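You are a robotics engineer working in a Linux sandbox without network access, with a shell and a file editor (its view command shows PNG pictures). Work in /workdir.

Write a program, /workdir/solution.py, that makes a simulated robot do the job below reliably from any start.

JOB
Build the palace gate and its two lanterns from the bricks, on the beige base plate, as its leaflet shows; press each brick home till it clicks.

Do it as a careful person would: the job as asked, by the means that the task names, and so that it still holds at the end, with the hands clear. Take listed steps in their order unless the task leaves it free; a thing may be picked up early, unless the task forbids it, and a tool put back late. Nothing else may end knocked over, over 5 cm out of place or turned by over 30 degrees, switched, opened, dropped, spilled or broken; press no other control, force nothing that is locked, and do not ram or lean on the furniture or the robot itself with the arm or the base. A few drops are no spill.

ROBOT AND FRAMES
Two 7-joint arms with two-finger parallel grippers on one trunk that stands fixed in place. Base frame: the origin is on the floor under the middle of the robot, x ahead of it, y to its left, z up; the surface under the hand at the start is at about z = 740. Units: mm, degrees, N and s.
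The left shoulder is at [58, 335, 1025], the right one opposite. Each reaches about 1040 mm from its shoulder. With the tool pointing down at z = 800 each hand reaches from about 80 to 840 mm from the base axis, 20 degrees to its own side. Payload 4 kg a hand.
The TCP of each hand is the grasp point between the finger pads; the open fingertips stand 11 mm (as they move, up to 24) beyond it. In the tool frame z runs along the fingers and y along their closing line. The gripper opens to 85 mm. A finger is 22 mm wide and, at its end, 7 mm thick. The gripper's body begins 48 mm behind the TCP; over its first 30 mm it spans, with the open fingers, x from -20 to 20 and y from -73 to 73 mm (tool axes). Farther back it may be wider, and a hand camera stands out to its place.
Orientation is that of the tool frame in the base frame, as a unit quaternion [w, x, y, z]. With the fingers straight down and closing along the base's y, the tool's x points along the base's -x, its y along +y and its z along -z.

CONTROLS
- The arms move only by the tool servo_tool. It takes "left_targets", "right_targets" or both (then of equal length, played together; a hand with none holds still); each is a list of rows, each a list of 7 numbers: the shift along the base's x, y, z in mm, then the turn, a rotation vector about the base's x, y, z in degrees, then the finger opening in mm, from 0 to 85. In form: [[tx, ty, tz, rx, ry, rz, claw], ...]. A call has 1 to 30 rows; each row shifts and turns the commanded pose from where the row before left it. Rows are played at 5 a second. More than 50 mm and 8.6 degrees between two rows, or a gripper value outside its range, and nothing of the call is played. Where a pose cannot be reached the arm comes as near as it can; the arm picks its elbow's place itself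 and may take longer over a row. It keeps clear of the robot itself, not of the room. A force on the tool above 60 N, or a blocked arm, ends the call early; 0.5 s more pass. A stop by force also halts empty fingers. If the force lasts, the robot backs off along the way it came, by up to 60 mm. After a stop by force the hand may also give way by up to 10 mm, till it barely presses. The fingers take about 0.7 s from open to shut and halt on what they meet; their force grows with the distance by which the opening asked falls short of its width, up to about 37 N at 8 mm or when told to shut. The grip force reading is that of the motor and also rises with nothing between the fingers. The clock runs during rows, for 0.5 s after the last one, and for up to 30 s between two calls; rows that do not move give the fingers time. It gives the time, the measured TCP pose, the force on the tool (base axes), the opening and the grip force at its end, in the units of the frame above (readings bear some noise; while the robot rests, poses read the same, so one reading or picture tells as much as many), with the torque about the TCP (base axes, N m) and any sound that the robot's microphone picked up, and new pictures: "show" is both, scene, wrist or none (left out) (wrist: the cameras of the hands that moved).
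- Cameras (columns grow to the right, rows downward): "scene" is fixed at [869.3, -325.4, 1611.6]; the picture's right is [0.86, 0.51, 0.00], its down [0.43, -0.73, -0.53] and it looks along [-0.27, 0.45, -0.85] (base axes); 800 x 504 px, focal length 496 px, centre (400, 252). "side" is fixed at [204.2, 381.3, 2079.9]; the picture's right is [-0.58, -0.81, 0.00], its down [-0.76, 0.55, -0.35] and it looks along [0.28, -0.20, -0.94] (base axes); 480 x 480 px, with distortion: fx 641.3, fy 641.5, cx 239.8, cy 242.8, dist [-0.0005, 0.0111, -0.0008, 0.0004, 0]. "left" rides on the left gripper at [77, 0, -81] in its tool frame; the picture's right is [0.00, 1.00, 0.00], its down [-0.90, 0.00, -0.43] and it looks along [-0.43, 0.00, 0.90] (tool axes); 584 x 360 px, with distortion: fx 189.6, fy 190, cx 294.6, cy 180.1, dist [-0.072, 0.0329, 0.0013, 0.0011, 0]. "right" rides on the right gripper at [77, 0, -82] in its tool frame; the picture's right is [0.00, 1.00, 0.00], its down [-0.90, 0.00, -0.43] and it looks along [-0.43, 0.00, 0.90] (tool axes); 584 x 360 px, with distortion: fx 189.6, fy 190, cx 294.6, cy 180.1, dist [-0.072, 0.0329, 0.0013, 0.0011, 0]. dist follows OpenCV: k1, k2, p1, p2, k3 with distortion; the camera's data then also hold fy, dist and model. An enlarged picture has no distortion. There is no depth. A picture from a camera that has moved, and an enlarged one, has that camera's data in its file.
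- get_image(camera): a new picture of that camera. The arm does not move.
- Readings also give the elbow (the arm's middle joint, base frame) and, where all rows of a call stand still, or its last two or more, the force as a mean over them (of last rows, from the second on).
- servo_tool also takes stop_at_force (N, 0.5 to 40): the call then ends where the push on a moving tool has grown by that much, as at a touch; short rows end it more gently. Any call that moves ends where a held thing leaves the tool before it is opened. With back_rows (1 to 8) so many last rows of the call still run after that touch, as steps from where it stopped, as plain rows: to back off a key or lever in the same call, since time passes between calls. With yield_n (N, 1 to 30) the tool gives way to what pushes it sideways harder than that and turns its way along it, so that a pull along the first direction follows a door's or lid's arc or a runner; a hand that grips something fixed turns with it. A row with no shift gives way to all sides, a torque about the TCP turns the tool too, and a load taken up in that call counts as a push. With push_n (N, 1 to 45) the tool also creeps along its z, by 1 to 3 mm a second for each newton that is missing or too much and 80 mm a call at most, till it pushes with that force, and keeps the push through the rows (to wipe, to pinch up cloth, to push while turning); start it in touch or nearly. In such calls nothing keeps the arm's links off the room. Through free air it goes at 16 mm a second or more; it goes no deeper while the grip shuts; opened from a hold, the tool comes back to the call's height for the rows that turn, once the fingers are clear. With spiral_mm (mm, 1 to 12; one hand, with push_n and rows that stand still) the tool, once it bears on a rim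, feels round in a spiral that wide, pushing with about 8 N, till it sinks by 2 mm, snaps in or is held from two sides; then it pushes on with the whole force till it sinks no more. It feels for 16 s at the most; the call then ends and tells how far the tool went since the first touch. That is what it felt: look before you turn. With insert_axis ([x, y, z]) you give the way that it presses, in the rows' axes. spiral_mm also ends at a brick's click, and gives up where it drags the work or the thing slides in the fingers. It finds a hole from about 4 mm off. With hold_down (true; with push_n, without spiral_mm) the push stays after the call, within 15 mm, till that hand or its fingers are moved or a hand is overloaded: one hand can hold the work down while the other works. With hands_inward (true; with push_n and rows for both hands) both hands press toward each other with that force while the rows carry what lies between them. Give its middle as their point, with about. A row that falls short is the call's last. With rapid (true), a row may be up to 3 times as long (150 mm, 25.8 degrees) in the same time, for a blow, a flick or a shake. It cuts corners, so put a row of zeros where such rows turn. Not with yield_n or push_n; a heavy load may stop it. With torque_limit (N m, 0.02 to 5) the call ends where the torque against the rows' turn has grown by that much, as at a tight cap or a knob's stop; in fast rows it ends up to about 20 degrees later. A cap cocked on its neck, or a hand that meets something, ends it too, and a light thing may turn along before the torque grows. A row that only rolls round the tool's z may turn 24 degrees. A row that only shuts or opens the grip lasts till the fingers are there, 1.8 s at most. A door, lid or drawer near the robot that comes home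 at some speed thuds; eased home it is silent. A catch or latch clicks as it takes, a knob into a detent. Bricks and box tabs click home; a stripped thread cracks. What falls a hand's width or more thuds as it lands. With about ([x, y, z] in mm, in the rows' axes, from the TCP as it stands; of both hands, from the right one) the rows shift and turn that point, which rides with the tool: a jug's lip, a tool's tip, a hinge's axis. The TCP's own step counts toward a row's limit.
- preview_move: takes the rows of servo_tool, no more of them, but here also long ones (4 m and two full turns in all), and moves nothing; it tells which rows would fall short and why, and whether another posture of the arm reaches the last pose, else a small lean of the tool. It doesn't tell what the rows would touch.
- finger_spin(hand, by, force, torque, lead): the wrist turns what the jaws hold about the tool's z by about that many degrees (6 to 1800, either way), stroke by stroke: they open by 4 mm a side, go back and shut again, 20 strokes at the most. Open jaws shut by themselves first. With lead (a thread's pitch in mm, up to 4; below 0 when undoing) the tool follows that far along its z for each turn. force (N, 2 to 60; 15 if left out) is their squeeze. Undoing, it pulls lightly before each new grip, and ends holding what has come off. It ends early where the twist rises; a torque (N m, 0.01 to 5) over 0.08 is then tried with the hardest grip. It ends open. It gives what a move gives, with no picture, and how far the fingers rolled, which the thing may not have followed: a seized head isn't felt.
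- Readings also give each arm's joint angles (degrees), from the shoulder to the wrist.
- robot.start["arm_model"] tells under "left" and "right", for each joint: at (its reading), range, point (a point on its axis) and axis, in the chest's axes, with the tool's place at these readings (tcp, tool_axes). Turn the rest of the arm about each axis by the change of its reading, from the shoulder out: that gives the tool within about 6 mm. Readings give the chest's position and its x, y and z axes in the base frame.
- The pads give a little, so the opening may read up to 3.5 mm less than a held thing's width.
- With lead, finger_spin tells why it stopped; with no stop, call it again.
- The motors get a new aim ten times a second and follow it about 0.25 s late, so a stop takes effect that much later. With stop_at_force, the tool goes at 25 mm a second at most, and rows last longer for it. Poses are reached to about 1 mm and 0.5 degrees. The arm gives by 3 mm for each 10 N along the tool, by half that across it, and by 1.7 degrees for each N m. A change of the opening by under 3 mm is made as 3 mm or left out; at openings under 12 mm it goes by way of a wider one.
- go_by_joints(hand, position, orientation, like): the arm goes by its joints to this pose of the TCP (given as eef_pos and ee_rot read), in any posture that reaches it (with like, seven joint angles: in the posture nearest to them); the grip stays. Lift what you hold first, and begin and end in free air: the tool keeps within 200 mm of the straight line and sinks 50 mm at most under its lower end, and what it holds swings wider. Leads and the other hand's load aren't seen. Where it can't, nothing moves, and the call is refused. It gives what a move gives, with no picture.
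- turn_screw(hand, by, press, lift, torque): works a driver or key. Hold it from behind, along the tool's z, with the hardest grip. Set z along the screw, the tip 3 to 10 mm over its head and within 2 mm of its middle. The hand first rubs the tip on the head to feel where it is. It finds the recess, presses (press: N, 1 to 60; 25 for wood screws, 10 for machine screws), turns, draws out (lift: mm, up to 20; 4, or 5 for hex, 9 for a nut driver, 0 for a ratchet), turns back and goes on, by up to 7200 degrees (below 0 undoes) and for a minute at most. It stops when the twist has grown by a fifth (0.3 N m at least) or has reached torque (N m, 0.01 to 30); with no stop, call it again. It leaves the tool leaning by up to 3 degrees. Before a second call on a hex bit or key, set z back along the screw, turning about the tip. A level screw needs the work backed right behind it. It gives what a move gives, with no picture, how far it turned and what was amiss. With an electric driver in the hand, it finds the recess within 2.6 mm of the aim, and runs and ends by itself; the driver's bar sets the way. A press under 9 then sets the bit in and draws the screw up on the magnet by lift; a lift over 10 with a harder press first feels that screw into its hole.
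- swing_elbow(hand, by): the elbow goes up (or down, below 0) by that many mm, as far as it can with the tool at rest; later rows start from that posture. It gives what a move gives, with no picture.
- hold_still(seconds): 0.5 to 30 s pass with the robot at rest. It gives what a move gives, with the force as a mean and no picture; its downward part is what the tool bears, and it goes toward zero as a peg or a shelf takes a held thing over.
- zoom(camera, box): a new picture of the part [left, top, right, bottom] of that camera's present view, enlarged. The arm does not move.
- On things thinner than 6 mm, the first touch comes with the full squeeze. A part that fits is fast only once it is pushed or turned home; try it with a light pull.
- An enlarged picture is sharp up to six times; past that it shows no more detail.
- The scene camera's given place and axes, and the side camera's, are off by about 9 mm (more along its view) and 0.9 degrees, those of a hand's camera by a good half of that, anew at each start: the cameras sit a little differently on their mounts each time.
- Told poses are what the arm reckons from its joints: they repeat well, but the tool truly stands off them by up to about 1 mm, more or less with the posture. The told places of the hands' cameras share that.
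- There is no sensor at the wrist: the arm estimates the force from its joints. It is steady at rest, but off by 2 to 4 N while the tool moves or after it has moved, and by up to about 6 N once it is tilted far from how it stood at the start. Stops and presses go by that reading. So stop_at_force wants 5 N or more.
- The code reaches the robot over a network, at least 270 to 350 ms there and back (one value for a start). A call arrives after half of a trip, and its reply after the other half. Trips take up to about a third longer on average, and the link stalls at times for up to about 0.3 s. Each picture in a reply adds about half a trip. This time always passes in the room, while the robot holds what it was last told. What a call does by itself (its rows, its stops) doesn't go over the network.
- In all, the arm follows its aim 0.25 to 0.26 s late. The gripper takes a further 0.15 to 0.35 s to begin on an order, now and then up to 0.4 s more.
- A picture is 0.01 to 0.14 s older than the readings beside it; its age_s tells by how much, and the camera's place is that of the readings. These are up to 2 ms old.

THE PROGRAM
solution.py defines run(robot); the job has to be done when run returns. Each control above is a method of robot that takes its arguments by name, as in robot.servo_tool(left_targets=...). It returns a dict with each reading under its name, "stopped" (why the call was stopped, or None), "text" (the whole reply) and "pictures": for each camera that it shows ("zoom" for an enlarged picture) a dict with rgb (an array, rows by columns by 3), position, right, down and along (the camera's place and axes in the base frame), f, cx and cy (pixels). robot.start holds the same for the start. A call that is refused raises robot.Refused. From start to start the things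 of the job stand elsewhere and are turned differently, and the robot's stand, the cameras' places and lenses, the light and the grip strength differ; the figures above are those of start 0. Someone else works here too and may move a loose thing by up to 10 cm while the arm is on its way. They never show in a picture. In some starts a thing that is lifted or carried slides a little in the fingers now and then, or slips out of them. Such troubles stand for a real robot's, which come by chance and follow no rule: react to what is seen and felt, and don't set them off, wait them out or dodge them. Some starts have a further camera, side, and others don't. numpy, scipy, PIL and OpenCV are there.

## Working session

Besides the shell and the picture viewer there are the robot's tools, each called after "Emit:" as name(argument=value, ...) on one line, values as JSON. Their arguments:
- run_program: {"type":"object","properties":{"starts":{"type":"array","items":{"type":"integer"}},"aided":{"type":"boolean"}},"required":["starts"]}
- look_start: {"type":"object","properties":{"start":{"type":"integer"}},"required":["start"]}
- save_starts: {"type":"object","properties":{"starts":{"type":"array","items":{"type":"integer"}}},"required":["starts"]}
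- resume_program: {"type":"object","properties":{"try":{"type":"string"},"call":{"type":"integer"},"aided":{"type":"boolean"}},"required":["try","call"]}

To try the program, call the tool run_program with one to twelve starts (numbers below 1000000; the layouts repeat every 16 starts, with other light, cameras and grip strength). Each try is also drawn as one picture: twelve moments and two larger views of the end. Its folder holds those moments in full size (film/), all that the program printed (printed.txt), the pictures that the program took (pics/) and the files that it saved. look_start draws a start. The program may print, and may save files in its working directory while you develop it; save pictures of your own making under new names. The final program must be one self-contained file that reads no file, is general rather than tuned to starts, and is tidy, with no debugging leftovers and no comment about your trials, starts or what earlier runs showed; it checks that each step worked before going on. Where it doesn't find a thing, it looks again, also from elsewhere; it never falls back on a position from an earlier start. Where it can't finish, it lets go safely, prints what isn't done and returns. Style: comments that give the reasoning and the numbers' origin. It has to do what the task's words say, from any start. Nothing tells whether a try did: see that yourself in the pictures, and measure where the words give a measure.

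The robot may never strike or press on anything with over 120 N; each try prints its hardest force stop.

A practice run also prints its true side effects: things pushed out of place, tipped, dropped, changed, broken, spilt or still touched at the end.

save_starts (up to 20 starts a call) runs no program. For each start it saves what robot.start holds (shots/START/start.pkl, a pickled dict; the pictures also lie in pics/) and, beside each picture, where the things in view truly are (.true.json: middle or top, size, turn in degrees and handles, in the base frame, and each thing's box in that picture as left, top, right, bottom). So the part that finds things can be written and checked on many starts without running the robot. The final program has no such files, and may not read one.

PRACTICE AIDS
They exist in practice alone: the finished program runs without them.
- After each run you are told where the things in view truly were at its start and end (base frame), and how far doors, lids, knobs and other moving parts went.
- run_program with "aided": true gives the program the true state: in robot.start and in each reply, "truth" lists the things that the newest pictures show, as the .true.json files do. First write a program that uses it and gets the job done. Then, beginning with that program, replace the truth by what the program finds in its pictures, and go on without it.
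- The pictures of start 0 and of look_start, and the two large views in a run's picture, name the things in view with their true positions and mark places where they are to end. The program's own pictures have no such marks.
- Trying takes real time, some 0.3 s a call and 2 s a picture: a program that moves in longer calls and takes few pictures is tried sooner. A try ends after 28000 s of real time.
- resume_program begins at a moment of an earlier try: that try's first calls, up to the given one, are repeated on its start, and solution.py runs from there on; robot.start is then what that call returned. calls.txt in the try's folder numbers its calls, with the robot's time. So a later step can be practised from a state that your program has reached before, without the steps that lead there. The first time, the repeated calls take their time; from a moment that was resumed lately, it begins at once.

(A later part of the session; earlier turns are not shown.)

```bash
cd /workdir && cat src/e_plan.py src/f_hand.py dbg.py mk.py st.py lib.py show.py
```

```text
# ------------------------------------------------------------------ choosing grips

class Grip:
    """A way to hold a brick: `tool` is the tool's pose in the brick's frame."""

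    def __init__(self, shape, rest, yaw, lean, roll=0, lowest=4.0, along=0.0):
        # `rest` turns the brick as it lies; `lowest` is the fingertips' height over what it lies on.
        corners = shape.body.corners @ rest.T
        floor = (shape.hull @ rest.T)[:, 2].min()
        level = turn(Z, yaw)
        across = corners @ level[:, 1]
        self.width = np.ptp(across)
        self.lean, self.roll, self.yaw = lean, roll, yaw
        self.opening = min(self.width + 16, 85)
        # Over the studs that a sloped brick rests on; over the middle of the others.
        point = rest @ (shape.middle - X * (8 if shape.form == "slope" and self.width < 40 else 0))
        point += level[:, 1] * (across.min() + self.width / 2 - point @ level[:, 1]) + level[:, 0] * along
        axes = level @ turn(X, roll) @ turn(Y, lean) @ DOWN
        depth = min(8.0, max(corners[:, 2].max() - floor - lowest, 2) / 2)
        spread = (self.opening / 2 + 7) * abs(axes[2, 1]) + 11 * abs(axes[2, 0])
        point[2] = floor + lowest + spread - depth * axes[2, 2]
        tool = pose(point - axes[:, 2] * (tip_length(self.width) - depth), axes)
        self.tool = pose(rot=rest.T) @ tool
        self.cost = 0.5 * abs(lean) + 0.02 * lean ** 2 + 2 * abs(roll) + 0.6 * abs(along) + 8 * (self.width > 40)

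    def holding(self, in_tool):
        """The same grip with the brick at this pose in the tool frame."""
        grip = copy.copy(self)
        grip.tool = inv(in_tool)
        return grip


def lowest_tips(kind, on_plate):
    """Fingertips' height over the brick's underside: clear of the plate's studs, or of the brick below."""
    return 1.2 if kind == "black cap" else STUD_HEIGHT + 2.2 if on_plate else 4.0


def building_grips(kind, on_plate):
    """Grips across the brick's two studs, with the hand leaning about the closing line if reach needs it."""
    shape = KINDS[kind]
    yaws = range(0, 360, 45 if shape.form == "round" else 90 if shape.symmetry == 90 else 180)
    grips = [Grip(shape, np.eye(3), yaw, lean, lowest=lowest_tips(kind, on_plate))
             for yaw in yaws for lean in (0, 5, -5, 10, -10, 15, -15, 20, -20, 26, -26)]
    for grip in grips:
        grip.cost += 3 * (grip.yaw % 90 != 0)
    return sorted(grips, key=lambda grip: grip.cost)


def fetching_grips(kind):
    """Any grip that will do to bring an upright brick to a better place."""
    shape = KINDS[kind]
    lowest = 1.2 if shape.height < COURSE or shape.form == "slope" else 2.5
    room = shape.half[0] - 14
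    grips = [Grip(shape, np.eye(3), yaw, lean, roll, lowest, along)
             for yaw in range(0, 360, 15 if shape.form == "round" else 90)
             for along in ((0, -room / 2, room / 2) if yaw % 180 == 0 and room > 9 and shape.form == "box" else (0,))
             for lean in (0, 8, -8, 16, -16, 24, -24, 32, -32) for roll in (0, 10, -10, 20, -20)]
    return sorted((grip for grip in grips if grip.width < 70), key=lambda grip: grip.cost)


def brick_balls(shape, in_tool):
    low, high = shape.bounds.corners.min(0), shape.bounds.corners.max(0)
    grid = np.stack(np.meshgrid(*(np.linspace(a, b, int((b - a) / 16) + 2) for a, b in zip(low, high))), -1)
    points = carry(in_tool, grid.reshape(-1, 3))
    return np.column_stack([points, np.zeros(len(points))])


HOVER = 38.0    # lift that takes fingertips and a held brick 14 mm over the bricks that lie about
SEAT_HOVER = 30.0


def can_take(arm, place, grip, room):
    tool = place @ grip.tool
    return postures(arm, [shifted(tool, Z * h) for h in (0, HOVER / 2, HOVER)], hand_balls(grip.opening), room)


def can_seat(arm, target, grip, room):
    tool = target @ grip.tool
    return postures(arm, [shifted(tool, Z * h) for h in (0, SEAT_HOVER)], hand_balls(grip.width + 8), room, 1.0)


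def symmetric(shape, place):
    return [place @ flat(0, 0, 0, yaw) for yaw in range(0, 360, shape.symmetry)]


# ------------------------------------------------------------------ moving and looking

class Setback(Exception):
    """A step did not work; the job looks round `point` and tries again."""

    def __init__(self, what, point=None):
        super().__init__(what)
        self.point = point


class Hand:
    """One arm's readings, moves and camera."""

    def __init__(self, robot, name):
        self.robot, self.name = robot, name
        start = robot.start
        joints = start["arm_model"][name]["point"]
        self.arm = Arm(name, np.array(start["chest position"]) + (*joints[0][:2], joints[1][2]))
        self.lens = start["pictures"][name]
        self.mount = np.eye(4)      # how the camera sits off its told pose
        self.clicks = 0
        self.read(start)
        self.aim = self.tool        # where the commanded pose puts the tool in free air
        self.asked = min(self.opening, 85.0)
        self.held = None            # (brick, its pose in the tool frame)
        self.grip = None
        self.parked = False

    def read(self, reply):
        w, *xyz = reply[self.name + "_ee_rot"]
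        self.tool = pose(reply[self.name + "_eef_pos"], Rotation.from_quat([*xyz, w]).as_matrix())
        self.force = np.array(reply.get(self.name + "_mean force", reply[self.name + "_force"]), float)
        self.opening = reply[self.name + "_opening"]
        self.swivel = self.arm.swivel(self.tool, np.array(reply[self.name + "_elbow"]))
        self.stopped = reply["stopped"]
        self.squeeze = reply[self.name + "_grip_force"]
        self.clicks += str(reply.get("heard", "")).count("click")
        log("   ", self.name[0], reply["time"], self.tool[:3, 3], "F", self.force, "T", reply[self.name + "_ft_torque"], "op", self.opening, reply[self.name + "_grip_force"], "sw %.0f" % self.swivel, {k: v for k, v in reply.items() if not k.startswith(("left", "right", "chest", "text", "pictures", "truth", "time", "arm_model")) and v} or "")  #DBG

    def check_load(self):
        if self.held and self.opening < self.grip.width - 5:
            brick, self.held = self.held[0], None
            raise Setback(f"the {brick.kind} slipped out", self.tool[:3, 3])

    def let_go(self, opening):
        self.held = None
        self.set_opening(opening)

    def balls(self):
        balls = hand_balls(self.opening)
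        return np.vstack([balls, brick_balls(self.held[0].shape, self.held[1])]) if self.held else balls

    def rows(self, rows, touching=False, **options):
        rows = [[float(value) for value in row] for row in rows]
        self.read(self.robot.servo_tool(**{self.name + "_targets": rows}, **options))
        for row in rows:
            self.aim = pose(self.aim[:3, 3] + row[:3], turn(row[3:6]) @ self.aim[:3, :3])
        # Each move ends about 0.3 mm off its aim at random, so a reading only draws the aim part of the way.
        miss = (self.tool - self.aim)[:3, 3]
        if self.stopped or not touching:
            share = 1.0 if self.stopped or norm(miss) > 2 else 0.3
            self.aim = pose(self.aim[:3, 3] + share * miss,
                            turn(rotvec(self.tool[:3, :3] @ self.aim[:3, :3].T), share) @ self.aim[:3, :3])
        if touching: log("    AIM", (self.tool - self.aim)[:3, 3], rotvec(self.tool[:3, :3] @ self.aim[:3, :3].T))  #DBG
        self.check_load()

    def nudge(self, shift, spin=(0, 0, 0), pace=15.0, rest=0, **options):
        """Shifts and turns the commanded pose, by `pace` mm a row at most; `rest` still rows follow."""
        count = int(np.clip(np.ceil(max(norm(np.array(shift, float)) / pace, norm(np.array(spin, float)) / 4)),
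                            1, 30 - rest))
        step = [*(np.array(shift) / count), *(np.array(spin) / count), self.asked]
        self.parked = False
        self.rows([step] * count + [[0] * 6 + [self.asked]] * rest, **options)

    def move(self, tool, **options):
        """A short straight move through free air."""
        self.nudge((tool - self.aim)[:3, 3], rotvec(tool[:3, :3] @ self.aim[:3, :3].T), **options)

    def through(self, aims, rest=2):
        """Takes the commanded pose through these poses, one a row, while the tool may be held back by a touch."""
        steps = [[*(b - a)[:3, 3], *rotvec(b[:3, :3] @ a[:3, :3].T), self.asked]
                 for a, b in zip([self.aim, *aims], aims)]
        self.rows(steps + [[0] * 6 + [self.asked]] * rest, touching=True)

    def leaning(self, tool, push):
        """The aim that makes the tool, held at this pose, push straight down with so many newtons."""
        shift, spin = self.arm.give(tool, self.swivel, Z * push)
        return pose(tool[:3, 3] - shift, turn(-spin) @ tool[:3, :3])

    def set_opening(self, opening):
        if abs(opening - self.asked) >= 3:
            self.asked = opening
            self.rows([[0] * 6 + [opening]])

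    def follow(self, stops):
        """Goes through a route's stops by the joints, which also settles where the elbow is."""
        self.parked = False
        for tool, swivel in stops:
            x, y, z, w = Rotation.from_matrix(tool[:3, :3]).as_quat()
            try:
                self.read(self.robot.go_by_joints(
                    hand=self.name, position=tool[:3, 3].tolist(), orientation=[float(v) for v in (w, x, y, z)],
                    like=np.clip(self.arm.joints(tool, swivel), -174, 174).tolist()))
            except self.robot.Refused as refusal:
                raise Setback(f"the {self.name} arm refused a move ({refusal})") from None
            self.aim = self.tool
            self.check_load()
            if self.stopped or norm(self.tool[:3, 3] - tool[:3, 3]) > 6:
                raise Setback(f"the {self.name} arm stopped on its way ({self.stopped})", self.tool[:3, 3])

    def look(self, boxes):
        """One view from enlargements of parts [left, top, right, bottom] of the camera's picture."""
        pictures = [self.robot.zoom(camera=self.name, box=[float(v) for v in part])["pictures"]["zoom"]
                    for part in boxes]
        axes = np.stack([pictures[0][key] for key in ("right", "down", "along")], 1)
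        told = pose(pictures[0]["position"], Rotation.from_matrix(axes).as_matrix())
        view = View(*stitch(pictures), told @ self.mount, self.name, self.tool)
        view.hiders = [(solid, self.tool) for solid in hand_solids(self.opening)]
        keep_view(view, pictures, self.opening)  #DBG
        return view

    def look_at(self, points, most=5.0, least=1.25):
        """A view of the points, enlarged between `least` and `most` times."""
        lens = self.lens
        size = np.array(lens["rgb"].shape[1::-1], float)
        local = carry(inv(self.tool @ CAMERA @ self.mount), points)
        rays = local[:, :2] / np.maximum(local[:, 2:], 10)
        spread = np.minimum(np.sum(rays ** 2, 1), 2.5)[:, None]
        rays *= 1 + lens["dist"][0] * spread + lens["dist"][1] * spread ** 2
        pixels = np.clip(rays * lens["f"] + (lens["cx"], lens["cy"]), 0, size)
        half = size / 2 * np.clip(((np.ptp(pixels, axis=0) + 6) / size).max(), 1 / most, 1 / least)
        middle = np.clip((pixels.min(0) + pixels.max(0)) / 2, half, size - half)
        return self.look([[*(middle - half), *(middle + half)]])

    def look_wide(self):
        """The table from under the camera out to the fingers, sharp enough to show studs from 340 mm."""
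        return self.look([[u, v, u + 216, v + 133] for v in (0, 88) for u in (40, 186, 332)])
import builtins,pickle,re,time as _time
import numpy as np
_f=open('log.txt','w'); _n=open('notes.pkl','wb'); _views=[0]
np.set_printoptions(precision=2,suppress=True,linewidth=200,legacy='1.25')
def log(*a): builtins.print(*[('%.2f'%x if isinstance(x,float) else x) for x in a],file=_f,flush=True)
def keep_view(view,pictures,opening):
    view.serial=_views[0]; _views[0]+=1
    png=cv2.imencode('.png',np.clip(view.rgb,0,255).astype(np.uint8),[cv2.IMWRITE_PNG_COMPRESSION,1])[1].tobytes()
    pickle.dump(dict(tag='view',n=view.serial,png=png,f=view.f,centre=view.centre,camera=view.camera,hand=view.hand,tool=view.tool,opening=opening),_n); _n.flush()
    log('    view',view.serial)
def note(tag,view,parts,fit,**k):
    names={id(s):k for k,s in KINDS.items()}; names[id(PLATE)]='plate'
    pickle.dump(dict(tag=tag,n=view.serial,camera=view.camera,parts=[(names[id(s)],l) for s,l in parts],pose=fit.pose if fit else None,match=fit.match if fit else 0,**k),_n); _n.flush()
import sys,glob
# mk.py final | mk.py dbg [extra.py ...]
src=''.join(open(f).read() for f in sorted(glob.glob('/workdir/src/*.py')))
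if sys.argv[1]=='final': src=''.join(l for l in src.splitlines(True) if '#DBG' not in l)
else: src=open('/workdir/dbg.py').read()+src+''.join(open(f).read() for f in sys.argv[2:])
open('/workdir/solution.py','w').write(src); compile(src,'solution.py','exec'); print(len(src.splitlines()),'lines')
import sys,re,glob
for d in sorted(glob.glob(f'runs/{sys.argv[1]}_*')):
    L=open(d+'/log.txt').read().splitlines(); o=[]; cur=''
    for l in L:
        if l.startswith('PLAN'): o.append(cur); w=l.split(); cur=w[1]+('' if 'final' in l else 'r')+':'
        elif l.startswith('LANDED'): cur+='L'
        elif l.startswith('   P '): last=l.split()[1]
        elif l.startswith('PUSHED'): cur+=last+('' if 'clicks 1' in l else 'x' if 'clicks 0' in l else 'cc'); grip=l.split()[-1]
        elif l.startswith('ONTOP'): cur+='T'+last
        elif l.startswith('SETBACK'): cur+=' <%s>'%l.split(' ',2)[2][:45]
    print(d[9:],'grip',grip,' '.join(o+[cur]))
import glob,pickle,time
def log(*a): pass
def note(*a,**k): pass
def keep_view(*a): pass
for _f in sorted(glob.glob('/workdir/src/[a-y]_*.py')): exec(compile(open(_f).read(),_f,'exec'))
def campose(p): 
    R=np.stack([p['right'],p['down'],p['along']],1); u,_,vt=np.linalg.svd(R); return pose(p['position'],u@vt)
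def toolpose(st,h):
    q=st[h+'_ee_rot']; return pose(st[h+'_eef_pos'],Rotation.from_quat([*q[1:],q[0]]).as_matrix())
def mkview(es):
    rgb,f,c=stitch([e['pic'] for e in es]); e=es[0]
    return View(rgb,f,c,campose(e['pic']),e['cam'],toolpose(e['state'],e['cam']))
def load(s):
    L=pickle.load(open(f'/workdir/data/s{s}.pkl','rb'))
    sv=[mkview([e for e in L[1:] if e['tag']==t]) for t in ('survey377','survey137','survey-277','survey-37')]
    cal=[mkview([e]) for e in L[1:] if e['tag']=='cal']
    return L[0]['truth'],sv,cal
def draw(view,fits,k=1,crop=None,labels=None):
    im=cv2.resize(np.clip(view.rgb,0,255).astype(np.uint8)[:,:,::-1],None,fx=k,fy=k,interpolation=cv2.INTER_CUBIC)
    for i,f in enumerate(fits):
        if len(f.points)<12: continue
        px=(view.project(f.points)+.5)*k-.5
        for p,w in zip(px,f.weights): cv2.circle(im,tuple(int(round(v*8)) for v in p),6 if k>1 else 3,(0,255,0) if w>.4 else (255,0,255),-1,cv2.LINE_AA,3)
        if labels: cv2.putText(im,labels[i],(int(px[:,0].min()),int(px[:,1].min())-3),0,.45,(255,255,0),1,cv2.LINE_AA)
    if crop is not None: im=im[crop[1]*k:crop[3]*k,crop[0]*k:crop[2]*k]
    return im

def notes(run):
    out=[]; f=open(f'/workdir/runs/{run}/notes.pkl','rb')
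    try:
        while True: out.append(pickle.load(f))
    except Exception: pass
    return out
def noteview(N,n,camera=None):
    e=next(x for x in N if x['tag']=='view' and x['n']==n)
    v=View(cv2.imdecode(np.frombuffer(e['png'],np.uint8),1),e['f'],e['centre'],e['camera'] if camera is None else camera,e['hand'],e['tool'])
    v.hiders=[(s,e['tool']) for s in hand_solids(e['opening'])]; v.opening=e['opening']
    return v
def noteparts(e): return [(PLATE if k=='plate' else KINDS[k],l) for k,l in e['parts']]
np.set_printoptions(precision=2,suppress=True,linewidth=180,legacy='1.25')
from lib import *
import sys
# show.py run n1 n2 ... : notes' fits drawn on views (serial numbers)
N=notes(sys.argv[1]); ims=[]
k=2 if len(sys.argv)<=6 else 1
for n in map(int,sys.argv[2:]):
    es=[e for e in N if e['n']==n and e['tag']!='view']
    v=noteview(N,n,es[0]['camera'] if es else None)
    fits=[Fit(v,noteparts(e),e['pose']) for e in es if e['pose'] is not None]
    im=draw(v,fits,k); im=cv2.resize(im,(876,538) if k==2 else (584,359),interpolation=cv2.INTER_AREA)
    cv2.putText(im,'%d %s'%(n,' '.join('%s %.2f'%(e['tag'],e['match']) for e in es)),(5,18),0,.6,(0,255,255),1,cv2.LINE_AA); ims.append(im)
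c=2 if k==2 else 3
while len(ims)%c: ims.append(ims[0]*0)
cv2.imwrite('v/t.png',np.vstack([np.hstack(ims[i:i+c]) for i in range(0,len(ims),c)]))
```

```bash
cd /workdir && sed -n 1,290p src/g_job.py
```

```text
# ------------------------------------------------------------------ the job

TABLE = 740.0       # from the task's description
WALL = box(-2000, 2000, 0, 500, -1000, 1500)


class Plan:
    """Take `brick` with `hand` by `grip`, and bring it to `goal`: its seat, or a place on the table."""

    def __init__(self, cost, hand, brick, grip, goal, final):
        self.cost, self.hand, self.brick, self.grip, self.goal, self.final = cost, hand, brick, grip, goal, final


class Job:
    def __init__(self, robot):
        self.robot = robot
        self.hands = [Hand(robot, "left"), Hand(robot, "right")]
        self.plate = None       # the plate's pose, turned the way that the model is built
        self.built = 0          # how many of the model's bricks are home
        self.bricks = []        # the loose ones
        self.fixtures = []      # (solid, pose) of the leaflet and of walls
        self.ground = None      # outline within which there is certainly table

    # -------------------------------------------------------------- the room

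    def assembly(self, count=None):
        return alone(PLATE) + [(KINDS[kind], local) for kind, local in MODEL[:self.built if count is None else count]]

    def other(self, hand):
        return self.hands[hand is self.hands[0]]

    def rest_pose(self, hand):
        """Drawn in and high in front of its shoulder, where the other arm has no business."""
        return pose((hand.arm.shoulder[0] + 360, hand.arm.shoulder[1], TABLE + 270), turn(Z, 180) @ DOWN)

    def room(self, hand, without=None, plate=None, count=None, now=False):
        """The room as a hand will find it once the other one rests (or, with `now`, as it is)."""
        other = self.other(hand)
        stop = (other.tool, other.swivel) if now else (self.rest_pose(other), 0)
        centres, radii = other.arm.balls(other.arm.joints(*stop), hand_balls(48))
        plate = self.plate if plate is None else plate
        small = [(brick.shape.bounds, brick.pose) for brick in self.bricks if brick is not without]
        if plate is not None:
            small += [(shape.bounds, plate @ local) for shape, local in self.assembly(count)]
        return Room(TABLE, self.fixtures, small, (centres[radii > 4], radii[radii > 4]))

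    def travel(self, hand, tool, swivel=0):
        stops = route(hand.arm, (hand.tool, hand.swivel), (tool, swivel), hand.balls(), self.room(hand, now=True))
        if stops is None:
            raise Setback(f"the {hand.name} arm has no clear way")
        log("travel", hand.name, [s[0][:3, 3].round().tolist() for s in stops])  #DBG
        hand.follow(stops)

    def rest(self, hand):
        if not hand.parked:
            self.travel(hand, self.rest_pose(hand))
            hand.parked = True

    def viewpoint(self, hand, point, height, headings):
        """A (tool pose, swivel) from which the camera sees a point between its foot and the fingers."""
        room, shoulder = self.room(hand), hand.arm.shoulder
        bearing = np.degrees(np.arctan2(point[1] - shoulder[1], point[0] - shoulder[0]))
        for back in (0, 40, 80, 130):
            for heading in headings:
                axes = turn(Z, bearing + heading * hand.arm.side) @ DOWN
                spot = np.array([*point[:2], TABLE + height]) - axes[:, 0] * (77 - 0.17 * (height + 81))
                spot -= back * unit((spot - shoulder * (1, 0.5, 1)) * (1, 1, 0))
                tool = within_reach(hand.arm, pose(spot, axes), 705)
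                found = postures(hand.arm, [tool], hand_balls(hand.opening), room, 20)
                if found and found[0] < 6:
                    return tool, found[1]
        return None

    # -------------------------------------------------------------- the first look round

    def survey(self):
        """Finds the plate, the bricks, the leaflet and any wall, and how each camera sits."""
        views, outward = [], []
        for hand, offsets in zip(self.hands, ((-193, 47), (-53, -293))):
            side = hand.arm.side
            # Two views a hand cover the table from wall to wall; the outer one keeps the elbow near the shoulder's plane.
            for offset in offsets:
                y = hand.arm.shoulder[1] + side * offset
                self.travel(hand, pose((590, y, TABLE + 260), turn(Z, 90 * side) @ DOWN))
                views.append(hand.look_wide())
                if offset == max(offsets):
                    outward.append(hand.look([[130, 110, 460, 313]]))
        patches = beige_patches(views, TABLE)
        if not patches:
            raise Setback("the plate is not in sight")
        self.find_fixtures(views, outward, patches[0])
        for hand in self.hands[::-1]:
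            self.calibrate(hand, patches[0], [view for view in views if view.hand == hand.name])
            for view in views + outward:
                if view.hand == hand.name:
                    view.camera = view.camera @ hand.mount
        self.find_fixtures(views, outward, self.plate[:2, 3])
        self.bricks = distinct([brick for view in views for brick in find_bricks(view, TABLE, self.may_lie_at)])
        corners = [b.middle for b in self.bricks] + list(carry(self.plate, PLATE.body.corners))
        self.ground = cv2.convexHull(np.float32([corner[:2] for corner in corners]))
        self.plate = min(symmetric(PLATE, self.plate), key=self.effort)
        log("survey", self.plate[:2, 3], yaw_of(self.plate), [(p[:2, 3], yaw_of(p)) for _, p in self.fixtures], len(self.bricks), sorted(b.kind for b in self.bricks))  #DBG

    def find_fixtures(self, views, outward, plate):
        leaflet = find_leaflet(views, TABLE, plate)
        self.fixtures = [(LEAFLET, leaflet)] if leaflet is not None else []
        for hand, view in zip(self.hands, outward):
            wall = find_wall([view], TABLE, hand.arm.side, abs(hand.arm.shoulder[1]) + 70)
            if wall is not None:
                self.fixtures.append((WALL, wall))

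    def calibrate(self, hand, plate, views):
        """Measures how the hand's camera sits by looking at the plate from three sides."""
        self.rest(self.other(hand))
        fits = []
        for headings, height in (((280, 260, 300), 150), ((190, 170, 210), 125), ((90, 110, 70), 150),
                                 ((235, 145), 175), ((50, 310), 175)):
            stop = self.viewpoint(hand, plate, height, headings) if len(fits) < 3 else None
            if stop:
                self.travel(hand, *stop)
                view = hand.look_at(np.array([*plate[:2], TABLE]) + circle(12) * 100, least=1.7)
                fits += filter(None, [find_bare_plate(view, TABLE)])
        if len(fits) < 2:
            raise Setback("the plate could not be measured")
        hand.mount, self.plate, worst = mount_error(fits, TABLE)
        # The far views add the long base that shows how the camera is turned about the tool's axis.
        for view in views:
            fit = refine(view, alone(PLATE), view.camera @ inv(view.camera @ hand.mount) @ self.plate, FREE, 3.0)
            fit = refine(view, alone(PLATE), fit.pose, FREE, 1.0)
            if fit.share > 0.5 and fit.match > 0.6:
                fits.append(fit)
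        hand.mount, self.plate, worst = mount_error(fits, TABLE)
        log("mount", hand.name, hand.mount[:3, 3], rotvec(hand.mount[:3, :3]), self.plate[:2, 3], yaw_of(self.plate), [round(f.match, 2) for f in fits], worst)  #DBG

    def may_lie_at(self, spot):
        point = np.array([*spot[:2], TABLE + 3])
        solids = self.fixtures + [(PLATE.body, self.plate)]
        return spot[0] > 250 and all(solid.distance(carry(inv(place), point)) > 3 for solid, place in solids)

    def effort(self, plate):
        """How awkward the model is to reach with the plate taken this way round."""
        return sum(min([cost for cost, *_ in self.seatings(index, plate, 1)], default=300)
                   for index in range(len(MODEL)))

    # -------------------------------------------------------------- planning

    def seatings(self, index, plate=None, per_hand=999):
        """The ways (cost, hand, grip, seat) to press a brick of the model home."""
        kind, local = MODEL[index]
        plate = self.plate if plate is None else plate
        ways = []
        for hand in self.hands:
            room, count = self.room(hand, plate=plate, count=index), 0
            for grip in building_grips(kind, local[2, 3] < COURSE):
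                found = count < per_hand and can_seat(hand.arm, plate @ local, grip, room)
                if found:
                    ways.append((grip.cost + found[0], hand, grip, plate @ local))
                    count += 1
        return sorted(ways, key=lambda way: way[0])

    def errand(self, hand, brick, grip, goal):
        """The cost of the way: changing hands, the distances and the roll of the wrist."""
        arm, take, bring = hand.arm, brick.pose @ grip.tool, goal @ grip.tool
        turns = np.abs(arm.joints(take, 0) - arm.joints(bring, 0)).max()
        empty = np.abs(arm.joints(take, 0) - arm.joints(hand.tool, hand.swivel)).max()
        return 3 * hand.parked + 0.01 * norm(take[:3, 3] - bring[:3, 3]) + 0.025 * turns + 0.01 * empty

    def plan(self):
        kind = MODEL[self.built][0]
        shape = KINDS[kind]
        bricks = [brick for brick in self.bricks if brick.kind == kind]
        if not bricks:
            raise Setback(f"no loose {kind} is known")
        seatings = self.seatings(self.built)
        if not seatings:
            raise Setback(f"the place of the {kind} is out of reach")
        best = Plan(np.inf, *[None] * 5)
        for brick in bricks:
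            rooms = {hand: self.room(hand, brick) for hand in self.hands}
            for cost, hand, grip, seat in seatings:
                for place in symmetric(shape, brick.pose) if cost < best.cost else ():
                    found = can_take(hand.arm, place, grip, rooms[hand])
                    if found:
                        # The brick keeps its frame; the grip and the seat are turned instead.
                        spin = inv(brick.pose) @ place
                        turned = grip.holding(inv(spin @ grip.tool))
                        total = cost + found[0] + self.errand(hand, brick, turned, seat @ inv(spin))
                        if total < best.cost:
                            best = Plan(total, hand, brick, turned, seat @ inv(spin), True)
        if best.cost > seatings[0][0] + 22:
            for brick in bricks:
                relay = self.plan_relay(brick, seatings)
                if relay and relay.cost < best.cost:
                    best = relay
        if best.hand is None:
            raise Setback(f"there is no way to take a {kind}")
        return best

    def free_spots(self, brick):
        """Points on the table with room round them, the nearest to the brick's way to the plate first."""
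        spots = MAP[::7, ::7].reshape(-1, 2)
        spots = spots[[cv2.pointPolygonTest(self.ground, (float(x), float(y)), True) > 15 for x, y in spots]]
        points = np.column_stack([spots, np.full(len(spots), TABLE + 3)])
        solids = [(b.shape.body, b.pose) for b in self.bricks if b is not brick] + [(PLATE.body, self.plate)]
        room = np.min([solid.distance(carry(inv(place), points)) for solid, place in solids + self.fixtures], 0)
        room -= norm(np.array(brick.shape.half))
        cost = 0.012 * (norm(points - brick.middle) + norm(points - self.plate[:3, 3])) + 0.25 * np.maximum(35 - room, 0)
        return [(cost[i], points[i]) for i in np.argsort(cost) if room[i] > 12]

    def plan_relay(self, brick, seatings):
        """A first grip that only brings the brick to where a good second one can take it."""
        rooms = {hand: self.room(hand, brick) for hand in self.hands}
        takes = []
        for grip in fetching_grips(brick.kind):
            if takes and grip.cost > min(take[0] for take in takes) + 8:
                break
            for hand in self.hands:
                found = can_take(hand.arm, brick.pose, grip, rooms[hand])
                if found:
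                    takes.append((grip.cost + found[0], hand, grip))
        takes = sorted(takes, key=lambda take: take[0])[:4]
        best, tried = None, []
        for spot_cost, spot in self.free_spots(brick) if takes else ():
            if any(norm(spot - old) < 45 for old in tried):
                continue
            tried.append(spot)
            if best and len(tried) > 8:
                break
            for yaw in range(0, 360, 30):
                place = flat(*spot[:2], TABLE, yaw)
                first = next(((cost + found[0], hand, grip) for cost, hand, grip in takes
                              for found in [can_take(hand.arm, place, grip, rooms[hand])] if found), None)
                second = first and next((cost + found[0] for cost, hand, grip, _ in seatings[:6]
                                         for found in [can_take(hand.arm, place, grip, rooms[hand])] if found), None)
                if second is not None:
                    total = 14 + spot_cost + 0.5 * first[0] + second + 0.5 * self.errand(first[1], brick, first[2], place)
                    if best is None or total < best.cost:
                        best = Plan(total, first[1], brick, first[2], place, False)
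        return best

    # -------------------------------------------------------------- taking a brick

    def sight(self, hand, brick):
        """Measures the brick from the hand's hover; False if it is not about where it was."""
        view = hand.look_at(brick.middle + circle(8) * (norm(np.array(brick.shape.half)) + 22))
        parts = alone(brick.shape)
        fit = locate(view, parts, spun(brick.pose, range(-9, 10, 3)), 9)
        fit = fit and refine(view, parts, fit.pose, FREE[[0, 1, 2, 5]], 1.0, (30, 30, 0.15, 30))
        log("sight", brick.kind, fit and ("%.2f" % fit.match, fit.pose[:3, 3] - brick.pose[:3, 3], yaw_of(inv(brick.pose) @ fit.pose)))  #DBG
        note("sight", view, parts, fit)  #DBG
        if not fit or fit.match < 0.45 or not looks_like(view, brick.kind, fit.pose):
            return False
        brick.pose = shifted(fit.pose, Z * (brick.pose[2, 3] - fit.pose[2, 3]))
        return True

    def take(self, plan):
        hand, brick, grip = plan.hand, plan.brick, plan.grip
        self.rest(self.other(hand))
        hand.set_opening(grip.opening)
        room = self.room(hand, brick)
        self.travel(hand, shifted(brick.pose @ grip.tool, Z * HOVER), can_take(hand.arm, brick.pose, grip, room)[1])
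        for _ in range(3):
            if not self.sight(hand, brick):
                raise Setback(f"the {brick.kind} is not where it was", brick.middle)
            tool = brick.pose @ grip.tool
            offset = norm((tool - hand.tool)[:2, 3])
            if offset > 1.5:
                hand.move(shifted(tool, Z * HOVER))
            if offset < 5:
                break
        thin = brick.shape.height < COURSE
        hand.move(shifted(tool, Z * (3 if thin else 0)), stop_at_force=10)
        if hand.tool[2, 3] > tool[2, 3] + 5:
            raise Setback("the fingers met something on the way down", brick.middle)
        if thin:
            # The arm's 1 mm of doubt is much on a 6.4 mm edge: feel for the table, then clear it.
            hand.nudge(-Z * 11, pace=0.8, stop_at_force=5)
            drop = tip_length(grip.width) - tip_length(grip.opening)
            log("touch", hand.tool[2, 3] - tool[2, 3], drop)  #DBG
            hand.move(shifted(hand.tool, Z * (drop + 1.0)))
        hand.set_opening(0)
        if abs(hand.opening - grip.width) > 4:
            hand.set_opening(grip.opening)
            raise Setback(f"the fingers did not close on the {brick.kind}", brick.middle)
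        # Shutting, the fingers have centred the brick and turned it square to them.
        found, meant = inv(hand.tool) @ brick.pose, inv(grip.tool)
        hand.held, hand.grip = (brick, pose(found[:3, 3] * (1, 0, 1) + meant[:3, 3] * Y, meant[:3, :3])), grip
        self.bricks.remove(brick)
```

```bash
cd /workdir && sed -n 291,530p src/g_job.py
```

```text
        hand.nudge(Z * HOVER, pace=10)
        self.measure_held(hand)

    def measure_held(self, hand):
        """Measures where the brick sits in the fingers."""
        brick, expected = hand.held
        place = hand.tool @ expected
        view = hand.look_at(carry(place, brick.shape.hull * 1.15), most=4.0)
        parts = alone(brick.shape)
        ways = np.kron(np.eye(2), hand.tool[:3, :3].T)
        slack = (3, 0.3, 3, 0.2, 3, 3 if brick.shape.form == "round" else 0.3)
        middle = carry(place, brick.shape.middle)
        guesses = [pose(middle + hand.tool[:3, 2] * deeper, turn(hand.tool[:3, 1], pitch)) @ pose(-middle) @ place
                   for deeper in (-4, 0, 4) for pitch in (-8, -4, 0, 4, 8)]
        fits = []
        for guess in [place] + scan(view, parts, guesses, 9, 3, True):
            guess = shifted(guess, -hand.tool[:3, 1] * ((guess - place)[:3, 3] @ hand.tool[:3, 1]))
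            fits.append(refine(view, parts, refine(view, parts, guess, ways, 2.0, slack).pose, ways, 0.7, slack))
        fit = max(fits, key=lambda fit: fit.evidence)
        hand.held = brick, inv(hand.tool) @ fit.pose
        log("held %.2f" % fit.match, hand.held[1][:3, 3], "d", hand.held[1][:3, 3] - expected[:3, 3], rotvec(hand.held[1][:3, :3] @ expected[:3, :3].T))  #DBG
        note("held", view, parts, fit)  #DBG

    def put_down(self, plan):
        hand, brick = plan.hand, plan.brick
        swivel = can_take(hand.arm, plan.goal, plan.grip, self.room(hand))[1]
        self.travel(hand, shifted(plan.goal @ inv(hand.held[1]), Z * HOVER), swivel)
        self.measure_held(hand)
        hand.move(shifted(plan.goal @ inv(hand.held[1]), Z * 3), stop_at_force=10)
        hand.nudge(-Z * 8, pace=1.0, stop_at_force=5)
        hand.let_go(plan.grip.opening)
        brick.pose = plan.goal
        self.bricks.append(brick)
        hand.nudge(Z * HOVER)

    def set_aside(self, hand):
        """Puts what the hand holds back on the table, the way it lay."""
        brick, in_tool = hand.held
        grip, room = hand.grip.holding(in_tool), self.room(hand)
        for _, spot in self.free_spots(brick)[:60]:
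            for yaw in range(0, 360, 45):
                place = flat(*spot[:2], TABLE, yaw_of(brick.pose) + yaw)
                if can_take(hand.arm, place, grip, room):
                    return self.put_down(Plan(0, hand, brick, grip, place, False))
        raise Setback(f"there is no place to put the {brick.kind} down")

    # -------------------------------------------------------------- pressing a brick home

    def measure_seat(self, hand, local):
        """Where a seat (given on the plate) is, in the same camera's eyes as the held brick."""
        seat = self.plate @ local
        view = hand.look_at(np.vstack([carry(self.plate, PLATE.body.corners), carry(seat, PLATE.body.corners * 0.3)]),
                            least=1.8)
        brick, in_tool = hand.held
        view.hiders.append((brick.shape.bounds, hand.tool @ in_tool))
        parts = self.assembly()
        guess = scan(view, parts, spun(self.plate, (-2, -1, 0, 1, 2)), 7, 1, True)[0]
        fit = refine(view, parts, guess, FREE[[0, 1, 2, 5]], 2.0, (30, 30, 1, 30))
        fit = refine(view, parts, fit.pose, FREE, 0.8, (30, 30, 1, 0.2, 0.2, 30))
        log("seat %.2f %.2f" % (fit.match, fit.share), fit.pose[:3, 3] - self.plate[:3, 3], rotvec(fit.pose[:3, :3] @ self.plate[:3, :3].T))  #DBG
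        note("seat", view, parts, fit)  #DBG
        if fit.match < 0.45:
            raise Setback("the plate is not where it was", self.plate[:3, 3])
        self.plate = flat(*fit.pose[:2, 3], TABLE, yaw_of(fit.pose))
        seat = fit.pose @ local
        return flat(*seat[:3, 3], yaw_of(seat))

    def measure_home(self, hand, local):
        """The tool's pose with the held brick home."""
        self.measure_held(hand)
        return self.measure_seat(hand, local) @ inv(hand.held[1])

    def feel_for_studs(self, hand, home, radius):
        """Sets the brick on the studs with 3.5 N and circles, till it drops 1 mm onto their rounded rims.

        It has to be within about 0.5 mm for that. Once it is, it takes the light plate along.
        """
        shape, in_tool = hand.held[0].shape, hand.held[1]
        rim = shifted(home, Z * STUD_HEIGHT)
        middle = carry(rim @ in_tool, (0, 0, 0))
        twist = np.degrees(0.2 * radius / shape.half[0]) * (shape.half[0] > 20)
        aims = [rim, hand.leaning(rim, 3.5), hand.leaning(rim, 3.5)]
        for k, r in enumerate([*np.linspace(1.0, radius, 18), radius / 2, 0]):
            step = turn(Z, 55 * k) @ X * r
            about = pose(middle + step, turn(Z, twist * np.sin(k * 1.7) * (r > 0))) @ pose(-middle)
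            aims.append(hand.leaning(about @ rim, 3.5))
        hand.through(aims)

    def push_home(self, hand, limit):
        """Pushes straight down in steps of 6 N till the brick clicks; gives how far the tool sank."""
        top, clicks = hand.tool[2, 3], hand.clicks
        for push in np.linspace(12, limit, max(int((limit - 12) / 6 + 1.5), 2)):
            aim = hand.leaning(hand.tool, push)
            hand.through([pose((aim[:3, 3] + hand.aim[:3, 3]) / 2, aim[:3, :3]), aim])
            log("   P %.0f" % push, "%.1f" % (top - hand.tool[2, 3]), hand.force, hand.clicks - clicks)  #DBG
            if hand.clicks > clicks or hand.stopped or (push > 22 and top - hand.tool[2, 3] < 0.3):
                break
        sunk = top - hand.tool[2, 3]
        hand.through([hand.leaning(hand.tool, 2)])
        return sunk

    def press(self, hand, local):
        """Presses the held brick onto its studs as far as the grip allows."""
        own = MODEL[self.built][1][:3, 3]
        # A neighbour in the same course leaves 0.3 mm of room, so the brick passes its top 2 mm aside.
        aside = sum((unit(own - other[:3, 3]) for _, other in MODEL[:self.built]
                     if other[2, 3] == own[2] and norm(own - other[:3, 3]) < 50), np.zeros(3))
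        aside = self.plate[:3, :3] @ aside * 2
        home = self.measure_home(hand, local)
        if norm((home - hand.tool)[:2, 3]) > 2 or aside.any():
            hand.move(shifted(home, Z * SEAT_HOVER + aside))
        hand.move(shifted(home, Z * 7.5 + aside), stop_at_force=10)
        if hand.stopped:
            raise Setback("the brick met something on the way down", home[:3, 3])
        for radius in (2.4, 2.8, 3.2, 3.6, 3.6):
            hand.move(shifted(home, Z * 7))
            self.feel_for_studs(hand, home, radius)
            first = home  #DBG
            home = self.measure_home(hand, local)
            miss = (hand.tool - home)[:3, 3]
            log("LANDED", self.built, radius, "moved", (hand.tool - first)[:3, 3] @ hand.tool[:3, :3], "miss", miss @ hand.tool[:3, :3], rotvec(hand.tool[:3, :3] @ home[:3, :3].T))  #DBG
            if norm(miss[:2]) < 1.5 and miss[2] < STUD_HEIGHT + 1.5:
                # The pads hold about as many newtons along them as the grip force reads.
                sunk = self.push_home(hand, min(0.85 * hand.squeeze, 32))
                log("PUSHED", self.built, hand.held[0].kind, "%.1f" % sunk, "clicks", hand.clicks, "grip", hand.squeeze)  #DBG
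                if hand.clicks:
                    return
                if sunk > 0.3:
                    home = self.measure_home(hand, local)
                    miss = (hand.tool - home)[:3, 3]
                    log("AFTER", miss @ hand.tool[:3, :3])  #DBG
                    if norm(miss[:2]) < 1.5 and miss[2] < STUD_HEIGHT - 0.7:
                        return
            hand.move(shifted(hand.tool, Z * 4))
        raise Setback(f"the {hand.held[0].kind} would not go onto its studs", home[:3, 3])

    def press_on_top(self, hand, brick):
        """Finishes a brick that has not clicked, with the shut fingertips on its studs."""
        shape, axes = brick.shape, hand.tool[:3, :3]
        hand.set_opening(0)
        spots = (-12,) if shape.form == "slope" else (0, -24, 24) if shape.half[0] > 30 else (0,)
        for x in spots:
            top = carry(brick.pose, (x, 0, shape.height + 2 * STUD_HEIGHT))
            tool = pose(top - axes[:, 2] * tip_length(0) + Z * 11 * abs(axes[2, 0]), axes)
            hand.move(shifted(tool, Z * 6))
            hand.nudge(-Z * 16, pace=1.5, stop_at_force=6)
            self.push_home(hand, 42)
            log("ONTOP", self.built, x, hand.clicks)  #DBG
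            hand.move(shifted(tool, Z * 10))
            if hand.clicks:
                return

    def seat(self, plan):
        hand, brick = plan.hand, plan.brick
        local = inv(self.plate) @ plan.goal
        found = can_seat(hand.arm, plan.goal, plan.grip.holding(hand.held[1]), self.room(hand))
        if not found:
            raise Setback(f"the {brick.kind} sits badly in the fingers", hand.tool[:3, 3])
        self.travel(hand, shifted(plan.goal @ inv(hand.held[1]), Z * SEAT_HOVER), found[1])
        hand.clicks = 0
        self.press(hand, local)
        if hand.clicks: h2 = self.measure_home(hand, local); log("HOME", self.built, brick.kind, (hand.tool - h2)[:3, 3] @ hand.tool[:3, :3])  #DBG
        hand.let_go(plan.grip.width + 10)
        brick.pose = self.plate @ local
        hand.nudge(Z * 30)
        if not hand.clicks:
            self.press_on_top(hand, brick)
        if not hand.clicks:
            self.bricks.append(brick)
            raise Setback(f"the {brick.kind} did not click", brick.middle)
        self.built += 1

    # -------------------------------------------------------------- after a setback

    def look_round(self, point):
        """Looks at the table round a point and puts the list of loose bricks right."""
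        hand = min(self.hands, key=lambda hand: norm(hand.arm.shoulder[:2] - point[:2]) + 100 * hand.parked)
        self.rest(self.other(hand))
        hand.set_opening(85)
        stop = self.viewpoint(hand, point, 220, (180, 230, 130, 270, 90))
        if stop is None:
            raise Setback("a place cannot be looked at")
        self.travel(hand, *stop)
        view = hand.look_wide()
        note("round", view, self.assembly(), None, plate=self.plate, point=point, bricks=[(b.kind, b.pose) for b in self.bricks])  #DBG
        kept = []
        for brick in self.bricks:
            fit = refine(view, alone(brick.shape), brick.pose, ON_TABLE, 3.0)
            if fit.share < 0.7 or fit.match > 0.4:
                kept.append(brick)
        found = find_bricks(view, TABLE, lambda spot: self.may_lie_at(spot) and all(
            brick.distance([*spot[:2], TABLE + 3]) > 4 for brick in kept))
        log("ROUND gone", [(b.kind, b.middle) for b in self.bricks if b not in kept], "found", [(b.kind, b.middle) for b in found])  #DBG
        self.bricks = kept + found
        if not found: hand.look_at(np.array([*point[:2], TABLE]) + circle(8) * 70)  #DBG

    def recover(self, setback):
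        for hand in self.hands:
            if not hand.parked:
                hand.move(within_reach(hand.arm, shifted(hand.tool, Z * 30)))
        for hand in self.hands:
            if hand.held:
                self.set_aside(hand)
        if setback.point is None:
            raise setback
        self.look_round(setback.point)

    def build(self):
        setbacks = 0
        while self.built < len(MODEL):
            try:
                plan = self.plan()
                log("PLAN", self.built, plan.brick.kind, plan.brick.middle, plan.hand.name, "final" if plan.final else plan.goal[:2, 3], "lean", plan.grip.lean, plan.grip.roll, "w %.0f cost %.0f" % (plan.grip.width, plan.cost))  #DBG
                self.take(plan)
                if plan.final:
                    self.seat(plan)
                else:
                    self.put_down(plan)
            except Setback as setback:
                log("SETBACK", self.built, setback)  #DBG
                setbacks += 1
                if setbacks > 10:
                    raise
                self.recover(setback)


def run(robot):
    job = Job(robot)
    try:
        job.survey()
        job.build()
        for hand in job.hands:
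            job.rest(hand)
    except Setback as setback:
        log("GAVE UP", job.built, setback)  #DBG
        print(f"Not finished, {job.built} bricks are home: {setback}")
```

```bash
cd /workdir && python3 st.py 015; ls runs/015_start2 | head -20; grep -h "heard" runs/015_start*/log.txt | grep -v "'heard': 'click'}" | cut -c1-260; df -h . | tail -1; du -sh runs data shots
```

```text
start1 grip 29.50  0:L19 1:L19 2:L12 3:L12 4: <the teal 2x6 slipped out> 4:L25xT24 5:L12 6:L19 7:LL12 8:L12 9:L12 10: <the teal 2x4 slipped out> 10:L25 11:L19 12r: 12:LLLLL12 13:LL12 14: <the white round sits badly in the fingers> 14:L19 15r: 15: <the white round is not where it was> 15:L12 16:L12 17r: 17:L12 18:L12 19:L12
start10 grip 43.60  0:L32 1:L19 2:L19 3:L25xLLLL <the red 2x2 would not go onto its studs> 3:L19 4:L25 5:L12 6:L19 7:L32 8:L25 9:L12 10:L32xT24T18 11:L32 12:L32 13:L19 14:LL12 15:L12 16:L32 17:L12 18:L12 19:L12
start2 grip 21.80  0:L19 1:L19 2:L12 3:L19 4:L19xT30 5:L19xL12 6:LLL19 7: <the brick met something on the way down> 7:L19 8: <the red 2x2 is not where it was> 8:LL19cc 9:L19cc 10:L18xT30 11:L19 12: <the black slope is not where it was> 12:LLL19 13:L12 14:L12 15:L19 16:L12 17:L19 18:L12 19:L12
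start3 grip 30.40  0:L19 1r: 1:L19 2:L19 3:L26 4:L26 5:L19 6:L27 7:L19 8:L26 9:L19 10: <the teal 2x4 slipped out> 10:L27 11:L26 12: <the black slope is not where it was> 12:L19 13:L19 14:L12 15:L19 16: <the orange 2x2 slipped out> 16:L12 17:L19 18:L19 19:L12
start4 grip 38.50  0:L19 1:L19 2:L12 3:L12 4:L25 5:L12 6:L12 7:L19 8:L12 9:L19 10:L25 11:L12 12:L19 13:L12 14:L19 15:L19 16:L12 17:L12 18:L12 19:L32xL19
start5 grip 29.90  0:L19 1:L19 2:L19 3:L12 4:L25 5:L12 6:L19 7:L25 8:L19 9:L19 10:L26 <no loose black slope is known>
start6 grip 22.20  0:L19 1:L19 2:L12 3:L19 4:L19xT24 5:L19 6:L19 7:L12 8:L19 9:L20 10:L19xT24 11:L19xT12 12:L19 13:L19 14:L12 15:L19 16:L12 17:L12 18:L12 19:L12
start7 grip 27.10  0:L17 1:L17 2: <the red 2x2 is not where it was> 2:L12 3:L12 4:L23 5:L12 6:L17 7:L17 8:L12 9:L12 10:L22xT18 11: <the black slope is not where it was> 11:L12 12:L12 13:LL12 14:L12 15:L17 16:L12 17:L12 18:L12 19:L12
calls.txt
film
film.png
log.txt
notes.pkl
pics
printed.txt
solution.py
    r 541.80 [633.5  84.6 871. ] F [ 1.  -0.3 -1. ] T [0.09, 0.11, -0.04] op 0.00 23.00 sw 4 {'stopped': 'stopped (right hand): the held thing left the tool; the commanded pose is now the measured one', 'heard': 'thud', 'stopped (right hand)': 'the held thing 
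    r 582.20 [559.7   7.9 849.2] F [-0.12  0.61 19.18] T [0.18, -0.3, -0.05] op 31.60 22.00 sw 2 {'heard': 'click, pop, click'}
    l 604.20 [455.5 237.9 768.1] F [-0.03 -0.12  2.45] T [-0.05, -0.17, 0.06] op 32.00 21.70 sw 1 {'heard': 'pop'}
/dev/vda        252G  3.5G   78G   5% /
1.7G	runs
290M	data
99M	shots
```

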